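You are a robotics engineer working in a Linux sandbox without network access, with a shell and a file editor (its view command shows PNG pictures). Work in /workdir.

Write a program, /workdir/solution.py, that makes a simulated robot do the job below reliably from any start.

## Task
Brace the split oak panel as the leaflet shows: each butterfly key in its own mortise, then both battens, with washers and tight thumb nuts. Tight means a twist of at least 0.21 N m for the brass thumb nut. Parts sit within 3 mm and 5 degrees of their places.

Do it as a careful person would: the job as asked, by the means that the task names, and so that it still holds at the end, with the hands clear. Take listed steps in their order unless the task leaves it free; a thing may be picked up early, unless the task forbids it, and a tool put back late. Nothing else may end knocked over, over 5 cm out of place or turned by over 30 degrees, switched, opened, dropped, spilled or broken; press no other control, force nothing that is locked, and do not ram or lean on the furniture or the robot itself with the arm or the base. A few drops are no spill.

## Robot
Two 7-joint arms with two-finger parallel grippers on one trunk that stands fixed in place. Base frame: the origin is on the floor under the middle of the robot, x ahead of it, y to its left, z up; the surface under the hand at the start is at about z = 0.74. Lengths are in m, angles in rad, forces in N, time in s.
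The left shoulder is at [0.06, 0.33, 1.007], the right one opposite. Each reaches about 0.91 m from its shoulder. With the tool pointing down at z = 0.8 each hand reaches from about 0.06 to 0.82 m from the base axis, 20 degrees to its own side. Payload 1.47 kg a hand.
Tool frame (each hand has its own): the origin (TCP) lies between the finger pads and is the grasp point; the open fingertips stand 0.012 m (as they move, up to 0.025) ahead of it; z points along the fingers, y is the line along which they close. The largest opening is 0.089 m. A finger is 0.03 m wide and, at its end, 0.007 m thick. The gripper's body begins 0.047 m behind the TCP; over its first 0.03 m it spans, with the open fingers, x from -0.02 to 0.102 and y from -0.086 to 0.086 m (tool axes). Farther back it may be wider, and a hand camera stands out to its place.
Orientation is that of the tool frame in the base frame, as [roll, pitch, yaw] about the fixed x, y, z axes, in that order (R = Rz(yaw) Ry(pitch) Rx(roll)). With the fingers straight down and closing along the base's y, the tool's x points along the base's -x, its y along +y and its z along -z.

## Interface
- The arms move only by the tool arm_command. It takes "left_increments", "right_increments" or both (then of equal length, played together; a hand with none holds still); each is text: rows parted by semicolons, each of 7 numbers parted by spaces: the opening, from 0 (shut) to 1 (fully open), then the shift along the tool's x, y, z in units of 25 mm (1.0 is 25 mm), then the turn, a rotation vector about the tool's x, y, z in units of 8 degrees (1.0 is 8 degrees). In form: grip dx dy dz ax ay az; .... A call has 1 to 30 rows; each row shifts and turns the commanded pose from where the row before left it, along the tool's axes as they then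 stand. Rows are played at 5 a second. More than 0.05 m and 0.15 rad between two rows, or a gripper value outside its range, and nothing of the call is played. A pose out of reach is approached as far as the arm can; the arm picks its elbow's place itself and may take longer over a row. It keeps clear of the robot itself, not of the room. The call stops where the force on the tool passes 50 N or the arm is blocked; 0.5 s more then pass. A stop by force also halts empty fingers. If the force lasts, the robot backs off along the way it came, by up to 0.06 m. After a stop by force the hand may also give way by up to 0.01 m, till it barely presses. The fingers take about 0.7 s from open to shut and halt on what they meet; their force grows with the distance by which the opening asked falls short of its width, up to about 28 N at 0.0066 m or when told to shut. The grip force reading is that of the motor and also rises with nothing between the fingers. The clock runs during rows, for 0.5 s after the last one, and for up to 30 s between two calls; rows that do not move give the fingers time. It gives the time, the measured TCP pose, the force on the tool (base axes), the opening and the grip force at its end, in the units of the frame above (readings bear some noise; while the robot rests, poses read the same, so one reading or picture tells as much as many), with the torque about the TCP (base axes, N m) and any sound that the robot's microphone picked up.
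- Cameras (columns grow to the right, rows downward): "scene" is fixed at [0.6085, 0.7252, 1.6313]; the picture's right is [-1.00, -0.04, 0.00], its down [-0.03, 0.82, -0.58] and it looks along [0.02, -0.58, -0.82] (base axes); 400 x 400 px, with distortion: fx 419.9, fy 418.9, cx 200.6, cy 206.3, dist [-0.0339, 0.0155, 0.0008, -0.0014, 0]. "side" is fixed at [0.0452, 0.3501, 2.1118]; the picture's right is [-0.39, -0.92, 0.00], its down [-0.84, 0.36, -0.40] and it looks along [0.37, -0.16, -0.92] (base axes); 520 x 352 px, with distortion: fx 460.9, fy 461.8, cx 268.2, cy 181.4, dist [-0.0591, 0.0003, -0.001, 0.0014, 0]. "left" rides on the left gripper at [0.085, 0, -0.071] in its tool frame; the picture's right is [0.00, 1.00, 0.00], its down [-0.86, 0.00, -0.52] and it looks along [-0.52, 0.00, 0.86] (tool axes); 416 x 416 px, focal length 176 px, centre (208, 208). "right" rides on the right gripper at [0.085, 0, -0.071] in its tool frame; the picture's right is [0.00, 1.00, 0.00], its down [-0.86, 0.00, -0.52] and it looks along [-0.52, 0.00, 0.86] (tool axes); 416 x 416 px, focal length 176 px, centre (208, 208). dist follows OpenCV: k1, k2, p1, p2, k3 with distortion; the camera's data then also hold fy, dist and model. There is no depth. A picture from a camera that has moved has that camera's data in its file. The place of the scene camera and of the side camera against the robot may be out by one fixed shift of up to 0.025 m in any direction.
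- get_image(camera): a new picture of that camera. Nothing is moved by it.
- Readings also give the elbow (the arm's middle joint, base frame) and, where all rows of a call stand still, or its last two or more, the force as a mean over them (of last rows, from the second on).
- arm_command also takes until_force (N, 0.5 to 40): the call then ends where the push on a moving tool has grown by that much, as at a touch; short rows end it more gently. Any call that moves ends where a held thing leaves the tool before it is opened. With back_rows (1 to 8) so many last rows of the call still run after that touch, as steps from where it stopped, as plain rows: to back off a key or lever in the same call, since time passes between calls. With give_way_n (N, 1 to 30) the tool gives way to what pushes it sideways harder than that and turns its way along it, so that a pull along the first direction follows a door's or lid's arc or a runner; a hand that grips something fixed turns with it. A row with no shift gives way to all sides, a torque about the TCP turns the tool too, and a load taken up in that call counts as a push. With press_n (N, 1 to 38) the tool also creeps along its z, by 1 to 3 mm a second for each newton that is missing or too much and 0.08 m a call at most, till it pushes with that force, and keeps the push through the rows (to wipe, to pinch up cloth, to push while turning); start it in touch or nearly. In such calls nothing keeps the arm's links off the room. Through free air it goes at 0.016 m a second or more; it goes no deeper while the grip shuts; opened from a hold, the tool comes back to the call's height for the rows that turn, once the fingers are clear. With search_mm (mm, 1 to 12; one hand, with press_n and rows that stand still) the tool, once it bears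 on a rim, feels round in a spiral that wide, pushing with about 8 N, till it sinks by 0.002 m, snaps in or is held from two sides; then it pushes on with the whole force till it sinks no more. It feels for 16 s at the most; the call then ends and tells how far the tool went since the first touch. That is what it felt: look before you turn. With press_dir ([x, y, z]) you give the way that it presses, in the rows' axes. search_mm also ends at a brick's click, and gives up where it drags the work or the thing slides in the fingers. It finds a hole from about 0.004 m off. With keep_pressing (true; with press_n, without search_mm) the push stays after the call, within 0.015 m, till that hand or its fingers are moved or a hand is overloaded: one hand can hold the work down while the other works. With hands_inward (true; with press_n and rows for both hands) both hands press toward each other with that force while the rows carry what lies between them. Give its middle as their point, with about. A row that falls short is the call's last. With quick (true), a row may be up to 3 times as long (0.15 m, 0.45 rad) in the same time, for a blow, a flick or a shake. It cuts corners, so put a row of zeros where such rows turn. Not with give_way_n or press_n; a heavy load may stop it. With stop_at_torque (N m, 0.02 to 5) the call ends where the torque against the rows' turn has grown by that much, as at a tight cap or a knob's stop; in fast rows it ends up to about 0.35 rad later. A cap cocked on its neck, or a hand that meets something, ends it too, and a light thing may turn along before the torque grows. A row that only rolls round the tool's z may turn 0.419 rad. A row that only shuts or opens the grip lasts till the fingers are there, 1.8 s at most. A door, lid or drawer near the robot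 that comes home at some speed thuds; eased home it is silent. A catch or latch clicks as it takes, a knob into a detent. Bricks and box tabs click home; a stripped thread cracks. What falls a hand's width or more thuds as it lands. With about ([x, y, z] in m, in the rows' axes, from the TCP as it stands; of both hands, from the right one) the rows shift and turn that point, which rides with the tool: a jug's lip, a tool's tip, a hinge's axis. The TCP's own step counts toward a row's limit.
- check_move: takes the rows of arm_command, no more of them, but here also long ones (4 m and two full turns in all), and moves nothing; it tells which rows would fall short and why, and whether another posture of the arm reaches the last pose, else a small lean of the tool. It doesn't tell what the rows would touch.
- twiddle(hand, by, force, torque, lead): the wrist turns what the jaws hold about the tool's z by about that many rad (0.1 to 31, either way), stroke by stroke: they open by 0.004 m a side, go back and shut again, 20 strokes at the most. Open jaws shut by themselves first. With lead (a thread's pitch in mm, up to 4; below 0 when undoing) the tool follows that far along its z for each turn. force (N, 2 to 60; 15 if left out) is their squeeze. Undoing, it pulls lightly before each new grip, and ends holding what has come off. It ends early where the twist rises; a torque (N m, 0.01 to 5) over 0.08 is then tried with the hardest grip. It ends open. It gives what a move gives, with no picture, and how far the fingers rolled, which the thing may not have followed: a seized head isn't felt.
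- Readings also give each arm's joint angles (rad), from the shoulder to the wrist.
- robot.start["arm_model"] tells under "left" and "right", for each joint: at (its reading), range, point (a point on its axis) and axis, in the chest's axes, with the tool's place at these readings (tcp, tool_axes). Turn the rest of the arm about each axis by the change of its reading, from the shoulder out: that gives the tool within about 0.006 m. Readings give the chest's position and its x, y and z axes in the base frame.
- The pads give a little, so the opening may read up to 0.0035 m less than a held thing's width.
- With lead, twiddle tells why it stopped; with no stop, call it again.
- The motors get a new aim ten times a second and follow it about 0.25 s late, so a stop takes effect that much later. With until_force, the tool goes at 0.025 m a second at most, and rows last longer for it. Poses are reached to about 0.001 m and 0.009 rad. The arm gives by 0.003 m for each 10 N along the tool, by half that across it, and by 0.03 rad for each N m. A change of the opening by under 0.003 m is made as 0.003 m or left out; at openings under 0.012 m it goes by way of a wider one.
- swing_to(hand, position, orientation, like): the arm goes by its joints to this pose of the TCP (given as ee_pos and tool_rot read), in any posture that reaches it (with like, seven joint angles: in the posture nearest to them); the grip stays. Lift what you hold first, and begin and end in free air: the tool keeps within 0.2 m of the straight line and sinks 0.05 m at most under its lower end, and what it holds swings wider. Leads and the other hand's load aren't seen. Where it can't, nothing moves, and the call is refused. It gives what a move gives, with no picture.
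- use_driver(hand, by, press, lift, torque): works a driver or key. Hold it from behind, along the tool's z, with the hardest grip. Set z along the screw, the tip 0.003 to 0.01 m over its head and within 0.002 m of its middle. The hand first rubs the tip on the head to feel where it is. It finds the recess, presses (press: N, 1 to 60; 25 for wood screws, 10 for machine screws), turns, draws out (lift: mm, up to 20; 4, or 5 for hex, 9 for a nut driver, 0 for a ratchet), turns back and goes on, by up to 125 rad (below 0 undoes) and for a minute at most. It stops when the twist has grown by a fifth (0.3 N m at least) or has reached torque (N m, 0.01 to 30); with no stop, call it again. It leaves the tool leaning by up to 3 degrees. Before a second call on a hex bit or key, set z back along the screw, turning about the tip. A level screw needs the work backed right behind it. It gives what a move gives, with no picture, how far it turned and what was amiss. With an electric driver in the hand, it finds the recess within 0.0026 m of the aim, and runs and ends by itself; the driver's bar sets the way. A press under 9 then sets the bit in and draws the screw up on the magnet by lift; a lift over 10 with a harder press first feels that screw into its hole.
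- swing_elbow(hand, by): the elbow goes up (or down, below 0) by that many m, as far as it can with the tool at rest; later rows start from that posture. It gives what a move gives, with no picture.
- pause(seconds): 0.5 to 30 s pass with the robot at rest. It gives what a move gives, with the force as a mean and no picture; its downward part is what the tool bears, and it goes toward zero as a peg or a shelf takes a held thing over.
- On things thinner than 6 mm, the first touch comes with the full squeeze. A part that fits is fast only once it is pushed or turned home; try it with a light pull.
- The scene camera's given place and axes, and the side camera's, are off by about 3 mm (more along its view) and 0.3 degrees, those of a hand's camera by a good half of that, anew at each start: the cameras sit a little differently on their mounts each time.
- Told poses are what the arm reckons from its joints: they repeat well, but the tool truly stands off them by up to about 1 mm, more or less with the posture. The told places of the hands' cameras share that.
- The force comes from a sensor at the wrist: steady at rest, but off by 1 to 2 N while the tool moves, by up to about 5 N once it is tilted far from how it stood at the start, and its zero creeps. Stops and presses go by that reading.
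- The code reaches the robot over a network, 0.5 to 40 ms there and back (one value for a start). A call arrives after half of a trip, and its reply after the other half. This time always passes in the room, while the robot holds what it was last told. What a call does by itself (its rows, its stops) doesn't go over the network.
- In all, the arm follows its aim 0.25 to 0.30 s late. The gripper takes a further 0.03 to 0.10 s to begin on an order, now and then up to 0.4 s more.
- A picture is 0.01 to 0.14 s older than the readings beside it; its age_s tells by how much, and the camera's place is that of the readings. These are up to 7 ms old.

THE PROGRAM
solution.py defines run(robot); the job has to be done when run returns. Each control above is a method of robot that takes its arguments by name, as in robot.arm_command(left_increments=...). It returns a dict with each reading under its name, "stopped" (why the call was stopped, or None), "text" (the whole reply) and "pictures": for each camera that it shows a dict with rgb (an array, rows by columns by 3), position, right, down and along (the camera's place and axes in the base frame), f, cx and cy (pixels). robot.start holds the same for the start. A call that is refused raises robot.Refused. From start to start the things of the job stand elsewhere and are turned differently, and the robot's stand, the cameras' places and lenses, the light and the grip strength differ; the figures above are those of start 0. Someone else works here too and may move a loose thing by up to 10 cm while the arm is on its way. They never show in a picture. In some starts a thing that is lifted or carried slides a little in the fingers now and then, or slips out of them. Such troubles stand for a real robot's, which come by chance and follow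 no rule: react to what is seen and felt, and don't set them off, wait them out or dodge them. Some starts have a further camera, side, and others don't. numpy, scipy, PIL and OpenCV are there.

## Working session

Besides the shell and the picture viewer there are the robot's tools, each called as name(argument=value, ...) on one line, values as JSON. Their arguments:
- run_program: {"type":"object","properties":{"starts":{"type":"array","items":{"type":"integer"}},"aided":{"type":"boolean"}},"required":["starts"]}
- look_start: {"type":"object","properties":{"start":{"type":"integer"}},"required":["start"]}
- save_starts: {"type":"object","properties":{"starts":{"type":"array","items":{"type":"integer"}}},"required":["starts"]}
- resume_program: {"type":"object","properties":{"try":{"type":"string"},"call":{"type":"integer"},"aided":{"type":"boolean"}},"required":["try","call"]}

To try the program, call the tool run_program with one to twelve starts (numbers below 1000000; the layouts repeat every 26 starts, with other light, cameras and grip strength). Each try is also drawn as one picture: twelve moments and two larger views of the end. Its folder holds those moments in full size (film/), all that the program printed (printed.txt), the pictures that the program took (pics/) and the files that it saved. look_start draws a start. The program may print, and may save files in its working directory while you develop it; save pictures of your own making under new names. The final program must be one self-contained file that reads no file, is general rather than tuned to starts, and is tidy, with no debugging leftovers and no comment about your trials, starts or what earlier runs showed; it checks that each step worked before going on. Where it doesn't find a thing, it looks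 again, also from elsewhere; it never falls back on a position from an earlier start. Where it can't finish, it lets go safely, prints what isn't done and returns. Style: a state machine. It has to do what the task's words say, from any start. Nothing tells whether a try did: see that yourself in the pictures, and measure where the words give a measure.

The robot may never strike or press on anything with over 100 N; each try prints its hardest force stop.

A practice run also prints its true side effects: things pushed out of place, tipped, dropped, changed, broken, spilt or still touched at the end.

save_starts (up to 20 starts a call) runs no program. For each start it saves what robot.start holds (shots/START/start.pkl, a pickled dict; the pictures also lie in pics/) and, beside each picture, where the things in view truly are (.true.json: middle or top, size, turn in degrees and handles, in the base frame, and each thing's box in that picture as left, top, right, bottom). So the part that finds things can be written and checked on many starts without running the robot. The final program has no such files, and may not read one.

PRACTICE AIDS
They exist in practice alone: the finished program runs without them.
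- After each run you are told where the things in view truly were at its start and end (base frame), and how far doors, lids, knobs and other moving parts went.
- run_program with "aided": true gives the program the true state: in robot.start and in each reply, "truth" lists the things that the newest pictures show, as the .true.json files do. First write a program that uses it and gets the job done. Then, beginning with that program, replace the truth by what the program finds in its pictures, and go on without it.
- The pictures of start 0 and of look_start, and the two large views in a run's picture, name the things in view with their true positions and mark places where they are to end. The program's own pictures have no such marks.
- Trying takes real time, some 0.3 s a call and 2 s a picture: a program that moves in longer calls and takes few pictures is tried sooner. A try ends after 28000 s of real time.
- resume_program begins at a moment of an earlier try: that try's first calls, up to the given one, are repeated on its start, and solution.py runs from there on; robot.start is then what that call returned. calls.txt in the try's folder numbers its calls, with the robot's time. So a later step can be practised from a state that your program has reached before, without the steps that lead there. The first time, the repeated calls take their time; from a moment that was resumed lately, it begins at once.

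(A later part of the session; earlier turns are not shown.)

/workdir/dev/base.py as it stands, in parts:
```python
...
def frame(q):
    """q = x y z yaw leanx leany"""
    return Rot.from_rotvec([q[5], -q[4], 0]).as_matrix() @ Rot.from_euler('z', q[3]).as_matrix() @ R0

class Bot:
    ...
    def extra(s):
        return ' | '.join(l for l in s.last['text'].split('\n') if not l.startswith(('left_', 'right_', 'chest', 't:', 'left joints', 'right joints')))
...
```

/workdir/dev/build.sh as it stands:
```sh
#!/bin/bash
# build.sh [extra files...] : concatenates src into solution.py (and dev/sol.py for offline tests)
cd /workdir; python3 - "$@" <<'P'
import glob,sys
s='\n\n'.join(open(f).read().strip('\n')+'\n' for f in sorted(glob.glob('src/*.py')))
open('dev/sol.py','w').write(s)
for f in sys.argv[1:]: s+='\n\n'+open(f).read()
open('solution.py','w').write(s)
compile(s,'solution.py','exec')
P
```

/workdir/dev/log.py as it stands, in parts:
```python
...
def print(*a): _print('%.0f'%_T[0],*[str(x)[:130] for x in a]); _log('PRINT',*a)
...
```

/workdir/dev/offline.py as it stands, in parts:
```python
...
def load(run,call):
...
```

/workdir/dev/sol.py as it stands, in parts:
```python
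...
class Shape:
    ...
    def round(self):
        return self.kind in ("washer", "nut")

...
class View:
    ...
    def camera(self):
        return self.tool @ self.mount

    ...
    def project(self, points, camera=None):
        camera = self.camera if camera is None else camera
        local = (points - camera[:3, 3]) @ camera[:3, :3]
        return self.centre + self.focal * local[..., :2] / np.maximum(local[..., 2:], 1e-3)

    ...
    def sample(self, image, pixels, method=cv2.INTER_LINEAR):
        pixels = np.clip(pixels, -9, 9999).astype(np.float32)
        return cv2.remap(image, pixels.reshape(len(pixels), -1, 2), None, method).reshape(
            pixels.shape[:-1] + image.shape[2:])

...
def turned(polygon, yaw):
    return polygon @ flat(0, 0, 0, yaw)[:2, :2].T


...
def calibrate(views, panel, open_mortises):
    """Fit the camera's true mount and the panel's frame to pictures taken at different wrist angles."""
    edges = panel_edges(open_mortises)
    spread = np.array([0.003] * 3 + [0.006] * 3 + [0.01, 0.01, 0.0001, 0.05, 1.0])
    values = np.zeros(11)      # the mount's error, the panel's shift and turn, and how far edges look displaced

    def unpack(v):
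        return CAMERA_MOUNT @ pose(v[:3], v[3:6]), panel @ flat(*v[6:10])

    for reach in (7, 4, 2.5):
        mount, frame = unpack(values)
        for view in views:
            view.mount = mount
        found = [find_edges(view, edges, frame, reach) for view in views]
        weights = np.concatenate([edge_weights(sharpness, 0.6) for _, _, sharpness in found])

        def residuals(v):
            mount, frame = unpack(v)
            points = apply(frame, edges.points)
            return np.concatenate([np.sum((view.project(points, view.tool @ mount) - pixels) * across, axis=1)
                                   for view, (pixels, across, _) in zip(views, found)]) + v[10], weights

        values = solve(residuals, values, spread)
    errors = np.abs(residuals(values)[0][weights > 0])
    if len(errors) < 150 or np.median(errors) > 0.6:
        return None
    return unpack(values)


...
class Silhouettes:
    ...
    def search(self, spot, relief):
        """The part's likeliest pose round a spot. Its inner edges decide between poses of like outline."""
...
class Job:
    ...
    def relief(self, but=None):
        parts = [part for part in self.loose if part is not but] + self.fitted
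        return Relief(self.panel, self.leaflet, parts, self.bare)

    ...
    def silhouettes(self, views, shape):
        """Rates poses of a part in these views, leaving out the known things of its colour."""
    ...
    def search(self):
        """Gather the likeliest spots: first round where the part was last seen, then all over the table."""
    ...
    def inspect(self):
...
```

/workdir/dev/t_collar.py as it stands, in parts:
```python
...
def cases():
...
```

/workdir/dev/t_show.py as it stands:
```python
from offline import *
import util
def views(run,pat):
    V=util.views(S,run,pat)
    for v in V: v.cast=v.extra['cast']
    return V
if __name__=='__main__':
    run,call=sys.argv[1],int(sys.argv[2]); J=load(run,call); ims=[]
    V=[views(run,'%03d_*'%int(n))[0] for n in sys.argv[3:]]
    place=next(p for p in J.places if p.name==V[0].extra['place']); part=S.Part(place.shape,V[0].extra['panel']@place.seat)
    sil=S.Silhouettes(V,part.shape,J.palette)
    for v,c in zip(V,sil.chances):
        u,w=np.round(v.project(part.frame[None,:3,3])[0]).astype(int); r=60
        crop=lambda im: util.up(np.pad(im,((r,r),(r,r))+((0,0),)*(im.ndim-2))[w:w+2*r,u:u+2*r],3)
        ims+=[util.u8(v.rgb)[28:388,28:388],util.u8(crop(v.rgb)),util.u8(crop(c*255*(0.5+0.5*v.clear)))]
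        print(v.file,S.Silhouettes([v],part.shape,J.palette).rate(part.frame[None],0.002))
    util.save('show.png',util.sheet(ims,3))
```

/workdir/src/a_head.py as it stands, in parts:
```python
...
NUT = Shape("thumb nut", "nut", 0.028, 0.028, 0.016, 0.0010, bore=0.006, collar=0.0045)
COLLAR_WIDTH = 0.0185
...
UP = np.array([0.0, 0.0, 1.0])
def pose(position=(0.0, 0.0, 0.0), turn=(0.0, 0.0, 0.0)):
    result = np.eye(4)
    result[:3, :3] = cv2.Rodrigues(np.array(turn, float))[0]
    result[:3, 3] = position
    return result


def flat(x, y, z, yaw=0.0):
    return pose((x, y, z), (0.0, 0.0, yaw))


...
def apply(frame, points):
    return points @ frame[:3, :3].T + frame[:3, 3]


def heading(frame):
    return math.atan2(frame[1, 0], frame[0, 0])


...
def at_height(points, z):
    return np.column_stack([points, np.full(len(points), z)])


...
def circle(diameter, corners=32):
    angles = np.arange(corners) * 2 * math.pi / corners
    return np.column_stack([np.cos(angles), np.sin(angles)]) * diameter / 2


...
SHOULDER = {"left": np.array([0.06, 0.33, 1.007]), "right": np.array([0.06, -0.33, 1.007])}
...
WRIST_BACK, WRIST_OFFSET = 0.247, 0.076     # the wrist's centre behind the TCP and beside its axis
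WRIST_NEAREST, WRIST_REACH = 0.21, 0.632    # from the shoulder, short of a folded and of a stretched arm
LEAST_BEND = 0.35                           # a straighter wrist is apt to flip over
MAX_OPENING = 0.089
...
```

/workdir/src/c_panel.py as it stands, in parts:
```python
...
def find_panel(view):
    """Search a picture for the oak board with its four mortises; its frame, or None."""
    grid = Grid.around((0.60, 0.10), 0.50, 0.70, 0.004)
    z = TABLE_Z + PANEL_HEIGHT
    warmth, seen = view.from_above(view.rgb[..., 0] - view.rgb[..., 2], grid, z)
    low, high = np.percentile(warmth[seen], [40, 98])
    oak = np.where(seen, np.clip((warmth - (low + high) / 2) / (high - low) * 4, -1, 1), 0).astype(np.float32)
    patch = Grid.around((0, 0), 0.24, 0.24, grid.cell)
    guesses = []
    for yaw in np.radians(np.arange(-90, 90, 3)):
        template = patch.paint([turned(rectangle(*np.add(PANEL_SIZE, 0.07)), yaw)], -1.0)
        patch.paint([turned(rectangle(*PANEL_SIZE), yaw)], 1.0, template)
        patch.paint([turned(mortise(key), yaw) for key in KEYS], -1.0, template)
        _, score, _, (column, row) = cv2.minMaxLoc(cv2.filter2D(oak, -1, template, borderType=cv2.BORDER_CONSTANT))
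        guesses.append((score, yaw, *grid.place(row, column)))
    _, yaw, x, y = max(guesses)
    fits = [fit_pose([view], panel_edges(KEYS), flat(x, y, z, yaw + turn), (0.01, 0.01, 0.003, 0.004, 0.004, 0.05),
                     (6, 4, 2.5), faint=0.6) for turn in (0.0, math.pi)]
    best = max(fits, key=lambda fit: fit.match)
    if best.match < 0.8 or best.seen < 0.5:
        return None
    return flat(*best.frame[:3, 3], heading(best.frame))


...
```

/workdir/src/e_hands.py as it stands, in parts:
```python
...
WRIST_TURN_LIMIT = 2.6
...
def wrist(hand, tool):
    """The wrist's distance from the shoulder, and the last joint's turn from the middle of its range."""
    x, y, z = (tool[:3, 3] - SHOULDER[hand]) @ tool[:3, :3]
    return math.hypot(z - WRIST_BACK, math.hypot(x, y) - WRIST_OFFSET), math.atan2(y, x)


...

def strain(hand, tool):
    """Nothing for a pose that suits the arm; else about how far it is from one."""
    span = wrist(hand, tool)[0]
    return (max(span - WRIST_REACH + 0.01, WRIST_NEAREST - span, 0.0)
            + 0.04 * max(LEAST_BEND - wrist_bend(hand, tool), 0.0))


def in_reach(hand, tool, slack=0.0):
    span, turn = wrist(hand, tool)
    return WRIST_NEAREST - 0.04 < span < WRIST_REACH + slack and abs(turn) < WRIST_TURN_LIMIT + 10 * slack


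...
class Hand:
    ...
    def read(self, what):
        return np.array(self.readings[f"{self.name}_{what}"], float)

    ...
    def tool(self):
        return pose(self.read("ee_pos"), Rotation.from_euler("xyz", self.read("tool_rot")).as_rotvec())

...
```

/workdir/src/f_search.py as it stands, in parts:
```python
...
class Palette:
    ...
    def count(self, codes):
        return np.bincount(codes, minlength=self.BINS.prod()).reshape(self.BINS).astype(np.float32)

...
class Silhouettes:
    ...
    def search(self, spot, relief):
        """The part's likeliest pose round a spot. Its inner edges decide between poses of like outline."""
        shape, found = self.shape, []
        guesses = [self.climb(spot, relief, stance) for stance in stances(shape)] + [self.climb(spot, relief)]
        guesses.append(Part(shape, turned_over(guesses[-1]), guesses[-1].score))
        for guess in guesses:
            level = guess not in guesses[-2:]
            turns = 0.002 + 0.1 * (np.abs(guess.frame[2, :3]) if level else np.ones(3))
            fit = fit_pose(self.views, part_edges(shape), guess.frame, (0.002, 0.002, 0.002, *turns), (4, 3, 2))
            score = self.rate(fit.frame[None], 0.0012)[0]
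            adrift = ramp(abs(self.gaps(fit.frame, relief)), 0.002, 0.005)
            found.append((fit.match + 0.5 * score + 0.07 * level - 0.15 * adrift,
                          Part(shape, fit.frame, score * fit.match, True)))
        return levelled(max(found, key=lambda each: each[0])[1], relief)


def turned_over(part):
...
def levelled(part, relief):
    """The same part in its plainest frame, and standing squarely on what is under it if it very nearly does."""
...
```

View /workdir/v/show.png

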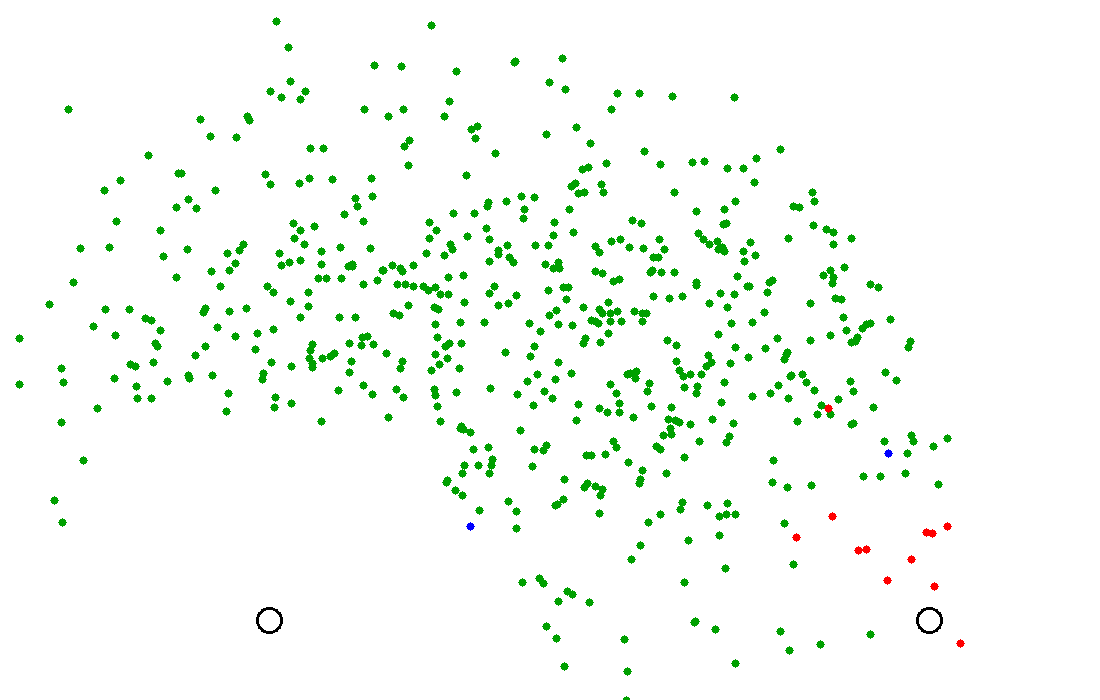

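```bash
cd /workdir; python3 - <<'E'
import re
def sub(f,a,b):
    s=open(f).read(); assert s.count(a)==1,(f,a,s.count(a)); open(f,'w').write(s.replace(a,b))
sub('src/c_panel.py','return flat(*best.frame[:3, 3], heading(best.frame))','return flat(*best.frame[:2, 3], z, heading(best.frame))')
sub('src/a_head.py','''LEAST_BEND = 0.35 ''','''OTHER_ARM = 0.24                            # the wrist keeps this far from the other shoulder
LEAST_BEND = 0.35 ''')
sub('src/e_hands.py','''def strain(hand, tool):
    """Nothing for a pose that suits the arm; else about how far it is from one."""
    span = wrist(hand, tool)[0]
    return (max(span - WRIST_REACH + 0.01, WRIST_NEAREST - span, 0.0)
''','''def off_other_arm(hand, tool):
    return math.dist(tool[:3, 3] - WRIST_BACK * tool[:3, 2], SHOULDER[hand] * [1, -1, 1])


def strain(hand, tool):
    """Nothing for a pose that suits the arm; else about how far it is from one."""
    span = wrist(hand, tool)[0]
    return (max(span - WRIST_REACH + 0.01, WRIST_NEAREST - span, OTHER_ARM - off_other_arm(hand, tool), 0.0)
''')
sub('src/e_hands.py','''    return WRIST_NEAREST - 0.04 < span < WRIST_REACH + slack and abs(turn) < WRIST_TURN_LIMIT + 10 * slack
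''','''    return (WRIST_NEAREST - 0.04 < span < WRIST_REACH + slack and abs(turn) < WRIST_TURN_LIMIT + 10 * slack
            and off_other_arm(hand, tool) > OTHER_ARM - slack)
''')
sub('src/f_search.py','''        return levelled(max(found, key=lambda each: each[0])[1], relief)

''','''        part = max(found, key=lambda each: each[0])[1]
        if shape.collar and abs(part.frame[2, 2]) > 0.7:        # a nut's head looks the same either way up
            other_way = part.frame @ pose((0.0, 0.0, shape.collar + shape.height), (math.pi, 0.0, 0.0))
            upturned, upright = sorted((part.frame, other_way), key=lambda frame: frame[2, 2])
            part.frame = upturned if sum(collar_shows(view, upturned) for view in self.views) > 1 else upright
        return levelled(part, relief)


def collar_shows(view, frame):
    """Whether the wall of a nut's collar shows as a dark arc between its head and its end."""
    eye = apply(np.linalg.inv(frame), view.camera[:3, 3])
    arc = turned(circle(1.0)[np.arange(-4, 5)], math.atan2(eye[1], eye[0]))
    rings = np.array([at_height(arc * (COLLAR_WIDTH + 0.0055 * out), NUT.collar * (1 + out) / 2) for out in (1, 0, -1)])
    for lift in np.linspace(-0.002, 0.002, 5):
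        head, wall, end = view.sample(view.tint[..., 0], view.project(apply(frame, rings + lift * UP)))
        if np.median(np.minimum(head, end) - wall) > 0.15:
            return True
    return False

''')
E
dev/build.sh; cat dev/t_cal.py
```

```text
from t_show import *
import os,re,inspect,multiprocessing as mp
src=inspect.getsource(S.calibrate)
def variant(zs):
    g=dict(S.__dict__); exec(src.replace('[0.01, 0.01, 0.003, 0.05, 1.0]','[0.01, 0.01, %g, 0.05, 1.0]'%zs),g); return g['calibrate']
def work(run):
    f=sorted(glob.glob(f'/workdir/runs/{run}/s_*choose*'))[0]; J=load(run,int(os.path.basename(f)[2:6])); out=[]
    for h in 'rl':
        V=views(run,f'*_{h}_calibrateD')[:4]; P=J.panel.copy(); P[2,3]=.77; row=[]
        for zs in (.003,.0003):
            m,p=variant(zs)(V,P,S.KEYS); row+=[p[2,3]*1e3-770,*((np.linalg.inv(S.CAMERA_MOUNT)@m)[:3,3]*1e3),*(p[:2,3]-P[:2,3])*1e3]
        out.append(row)
    return out
if __name__=='__main__':
    cv2.setNumThreads(1)
    R=[os.path.basename(d) for r in sys.argv[1:] for d in sorted(glob.glob(f'/workdir/runs/{r}*'))]
    with mp.Pool(2) as P: O=np.array(P.map(work,R))
    np.set_printoptions(precision=2)
    for k,h in enumerate('rl'): print(h,'mean',O[:,k].mean(0),'\n  std',O[:,k].std(0))
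    print(np.corrcoef(O[:,0,0],O[:,1,0])[0,1])
```

```bash
cd /workdir/dev; cat > t_cal2.py <<'E'
from t_show import *
import os,re,inspect,multiprocessing as mp
src=inspect.getsource(S.calibrate)
def variant(zs):
    g=dict(S.__dict__); exec(src.replace('[0.01, 0.01, 0.0001, 0.05, 1.0]','[0.01, 0.01, %g, 0.05, 1.0]'%zs),g); return g['calibrate']
def work(run):
    out=[]
    for zs in (.003,.0001):
        P=None; row=[]
        for h in 'rl':
            V=views(run,f'*_{h}_calibrateD')[:4]
            if P is None: P=V[0].extra['panel'].copy(); z0=P[2,3]; P[2,3]=.77
            r=variant(zs)(V,P,S.KEYS)
            if r is None: row+=[np.nan]*6; continue
            m,P=r; row+=[*(P[:3,3]*1e3-[0,0,770]),*((np.linalg.inv(S.CAMERA_MOUNT)@m)[:3,3]*1e3)]
        out.append(row)
    return z0,out
if __name__=='__main__':
    cv2.setNumThreads(1)
    R=[os.path.basename(d) for r in sys.argv[1:] for d in sorted(glob.glob(f'/workdir/runs/{r}*'))]
    with mp.Pool(2) as P: O=P.map(work,R)
    np.set_printoptions(precision=1)
    for r,(z0,o) in zip(R,O): o=np.array(o); print(r,'%.1f'%(z0*1e3),'free z',o[0,[2,8]],'| pinned',o[1,:2],o[1,6:8]-o[1,:2],'mount r',o[1,3:6],'l',o[1,9:12])
    A=np.array([o for _,o in O]); np.set_printoptions(precision=2)
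    for k in (0,1): print('std mount',np.nanstd(A[:,k,3:6],0),np.nanstd(A[:,k,9:12],0),'mean',np.nanmean(A[:,k,3:6],0),np.nanmean(A[:,k,9:12],0))
E
python3 t_cal2.py 030 031; cat > t_flip2.py <<'E'
from t_collar import *
import multiprocessing as mp
def work(case):
    run,looks,c,tilt=case
    try:
        V=[views(run,'%03d_*'%n)[0] for n in looks]
        t=V[0].t; calls=[int(os.path.basename(f)[2:6]) for f in sorted(glob.glob(f'/workdir/runs/{run}/s_*choose*'))]
        n=next(int(re.search(r'#(\d+)',l)[1]) for l in open(f'/workdir/runs/{run}/log.txt') if f'look {looks[0]} insp' in l)
        J=load(run,max(k for k in calls if k<=n))
        p=J.silhouettes(V,NUT).search(c[:2],J.relief())
    except Exception as e: return f'{run} {looks[0]} ERR {e!r}'[:100]
    return f'{run} {looks[0]} was {tilt} {(c*1000).round()} now {np.degrees(p.tilt):.0f} {(apply(p.frame,NUT.middle)*1000).round(1)} {p.score:.2f}'
if __name__=='__main__':
    cv2.setNumThreads(1)
    with mp.Pool(2) as P: print('\n'.join(P.map(work,[c for c in cases() if c[0]>='019'])))
E
python3 t_flip2.py
```

```text
030_start140 771.4 free z [ 0.3 -1.3] | pinned [563.4 175.3] [0.4 0.1] mount r [-0.3  0.5 -5.4] l [-0.5 -0.3  0.9]
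030_start141 775.3 free z [-0.2 -0.7] | pinned [564.4 224.6] [-0.7  0.6] mount r [1.  0.5 3. ] l [0.6 0.9 2. ]
030_start142 769.4 free z [0.8 0.5] | pinned [563.4 175.8] [ 0.5 -0.8] mount r [-1.3 -2.5 -1.3] l [ 0.5 -0.8 -4.1]
030_start143 774.4 free z [-1.3 -0. ] | pinned [563.3 224.8] [0.9 0.1] mount r [-0.9 -0.9  3.5] l [-0.  -1.8  3.2]
030_start144 772.9 free z [-0.2 -1.2] | pinned [563.9  25.3] [-0.2 -0.3] mount r [-0.2  1.2  1.5] l [-1.2  1.2 -2. ]
030_start145 772.0 free z [0.4 0.5] | pinned [563.8 125.7] [ 0.1 -0.4] mount r [-1.4 -1.5  1.3] l [-0.7  0.3  1.4]
030_start146 774.2 free z [ 0.2 -0.6] | pinned [564.1 125.2] [-1.3 -0.1] mount r [ 1.9 -3.  -0.4] l [-1.3  0.7  3.7]
030_start147 771.3 free z [-0.2 -2. ] | pinned [563.4 125.3] [-0.8 -1.1] mount r [ 0.3 -0.3  3. ] l [-0.1 -1.  -1. ]
030_start148 770.6 free z [0.  0.4] | pinned [563.3 125. ] [0.3 0.2] mount r [ 1.1  0.9 -0.6] l [ 1.6  0.8 -2.7]
030_start149 771.0 free z [ 1.4 -1.5] | pinned [563.6 125.4] [ 0.2 -0.2] mount r [-1.4  0.1  0.9] l [-1.4 -0.3 -0.4]
030_start150 777.1 free z [0.3 0.4] | pinned [564.2 125.4] [-0.2 -0.5] mount r [-0.8 -0.9 -1.1] l [ 1.2 -1.4  0. ]
030_start151 773.6 free z [ 1.8 -0.2] | pinned [564.4 125.9] [-0.  -0.6] mount r [1.6 0.3 1.1] l [ 0.9 -0.8  1.5]
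031_start152 775.1 free z [-0.4 -0.2] | pinned [562.9 126.4] [ 0.8 -1.6] mount r [-1.4  0.2  0.2] l [2.  1.6 3. ]
031_start153 771.7 free z [-0.4  0.9] | pinned [564.  125.3] [0.7 0. ] mount r [ 1.6 -1.2 -0. ] l [-0.3  0.4  2. ]
031_start154 773.0 free z [-0.2  0.8] | pinned [564.2 125. ] [0.4 0.5] mount r [ 1.  -2.7 -1.8] l [-1.1 -0.8 -0.3]
031_start155 772.2 free z [-0.6 -0.8] | pinned [563.9  25.1] [0.1 0.1] mount r [-0.3 -0.4  0.7] l [ 0.1 -0.8  1.6]
031_start156 770.6 free z [0.3 0.3] | pinned [614.2 125.1] [-0.6 -0.4] mount r [-0.5 -0.3  1.1] l [ 1.6 -0.4 -1.8]
031_start157 772.8 free z [ 0.1 -1. ] | pinned [564.   75.1] [0.2 0.3] mount r [-0.6 -0.2 -4.1] l [ 1.6 -2.3 -0.7]
031_start158 774.7 free z [0.5 0.5] | pinned [563.9 126.2] [ 0.9 -0.2] mount r [ 0.2 -1.7  1.9] l [-0.1  0.2  0.4]
031_start159 771.1 free z [0.5 0.6] | pinned [564.3 174.7] [-0.5  0.8] mount r [-1.2  0.4  0.4] l [-0.6 -0.3 -0.1]
031_start160 772.6 free z [ 2.1 -0.4] | pinned [563.5  26.4] [ 0.5 -1.1] mount r [ 0.8  0.7 -0.4] l [ 0.6 -0.3  1.9]
031_start161 771.5 free z [-0.2 -0.2] | pinned [564.   25.5] [-0.3  0.9] mount r [-1.1 -0.8 -0.8] l [ 2.1  0.7 -1.1]
031_start162 770.8 free z [-0.7 -0.2] | pinned [565.4 224. ] [-2.   0.8] mount r [ 2.1 -1.   0.9] l [ 0.5  0.9 -1.5]
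031_start165 775.1 free z [ 0.7 -0.8] | pinned [564.4 125.1] [0.  0.2] mount r [0.8 0.4 1.6] l [ 1.1 -0.3  1.9]
std mount [1.21 1.21 2.17] [1.04 1.01 2.05] mean [ 0.14 -0.44  0.06] [ 0.34 -0.27  0.56]
std mount [1.13 1.13 2.02] [1.05 0.95 1.93] mean [ 0.05 -0.51  0.21] [ 0.29 -0.16  0.33]
019_start26 112 was 0 [359.  83. 748.] now 0 [359.2  83.4 748. ] 0.68
019_start29 127 was 0 [294. -61. 748.] now 0 [293.7 -61.4 748. ] 0.59
019_start33 93 was 0 [721. -28. 748.] now 0 [721.  -27.6 748. ] 0.67
019_start36 104 was 0 [496. 259. 804.] now 0 [496.2 259.2 804. ] 0.55
019_start36 113 was 0 [496. 259. 804.] now 0 [496.2 259.3 803.9] 0.54
019_start36 122 was 0 [496. 259. 804.] now 0 [495.7 259.  804.1] 0.56
019_start36 131 was 0 [496. 260. 804.] now 0 [495.7 259.4 803.9] 0.56
019_start37 114 was 0 [361. 241. 748.] now 0 [360.8 240.8 748. ] 0.65
021_start114 95 was 0 [278. 101. 748.] now 0 [277.9 101.4 748. ] 0.61
027_start119 127 was 0 [736. 266. 748.] now 0 [735.5 265.9 748. ] 0.66
027_start119 134 was 0 [687. 179. 746.] now 180 [686.7 178.6 751.8] 0.48
027_start119 145 was 180 [497.  39. 803.] now 180 [496.5  39.2 803.4] 0.57
027_start119 150 was 0 [331.  79. 748.] now 0 [331.3  78.8 748. ] 0.64
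027_start123 104 was 180 [373. 214. 748.] now 180 [373.  214.1 748. ] 0.66
027_start123 109 was 0 [362. 244. 748.] now 0 [362.  243.9 748. ] 0.63
027_start126 88 was 0 [669. 365. 748.] now 0 [668.7 364.7 748. ] 0.65
028_start130 102 was 180 [357.  76. 748.] now 180 [357.2  75.7 748. ] 0.59
028_start130 107 was 0 [354.  60. 748.] now 0 [353.5  59.7 748. ] 0.69
028_start131 100 was 0 [ 564. -337.  748.] now 0 [ 563.6 -337.3  748. ] 0.42
028_start132 89 was 0 [ 570. -109.  748.] now 0 [ 570.4 -109.   748. ] 0.58
028_start137 103 was 180 [702. -70. 748.] now 180 [702.1 -70.3 748. ] 0.60
028_start137 108 was 0 [278.  55. 748.] now 0 [278.1  55.4 748. ] 0.64
028_start138 93 was 180 [316. 206. 748.] now 180 [316.5 206.  748. ] 0.66
028_start138 98 was 0 [328. 121. 748.] now 0 [328.5 121.  748. ] 0.69
028_start138 120 was 0 [361.  40. 748.] now 0 [361.2  39.5 748. ] 0.65
030_start142 92 was 0 [584. 399. 748.] now 0 [584.4 398.6 748. ] 0.59
030_start145 95 was 180 [585. 365. 748.] now 180 [585.3 364.8 748. ] 0.52
030_start145 100 was 0 [360. 265. 748.] now 0 [359.9 264.8 748. ] 0.63
030_start151 110 was 0 [627. 136. 778.] now 0 [626.7 135.9 777.8] 0.56
030_start151 125 was 0 [715. -55. 748.] now 0 [714.7 -55.4 748. ] 0.62
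030_start151 130 was 0 [360.  61. 748.] now 0 [360.1  60.9 748. ] 0.62
031_start156 85 was 0 [711. 402. 748.] now 0 [710.8 401.9 748. ] 0.66
031_start157 90 was 0 [451. 302. 751.] now 0 [450.8 301.7 751.3] 0.57
031_start161 88 was 0 [579. 391. 748.] now 180 [579.3 391.2 748. ] 0.62
031_start161 97 was 0 [495. -59. 801.] now 180 [495.1 -59.2 805. ] 0.66
031_start161 104 was 0 [496. -59. 801.] now 180 [495.6 -59.3 805. ] 0.64
031_start161 111 was 0 [495. -59. 801.] now 180 [495.2 -58.7 805.6] 0.64
```

```bash
cd /workdir; awk 'length>120{print FILENAME": "FNR}' src/*.py; dev/build.sh dev/log.py; cp -r src bak/src_034
```

```text
(no output)
```

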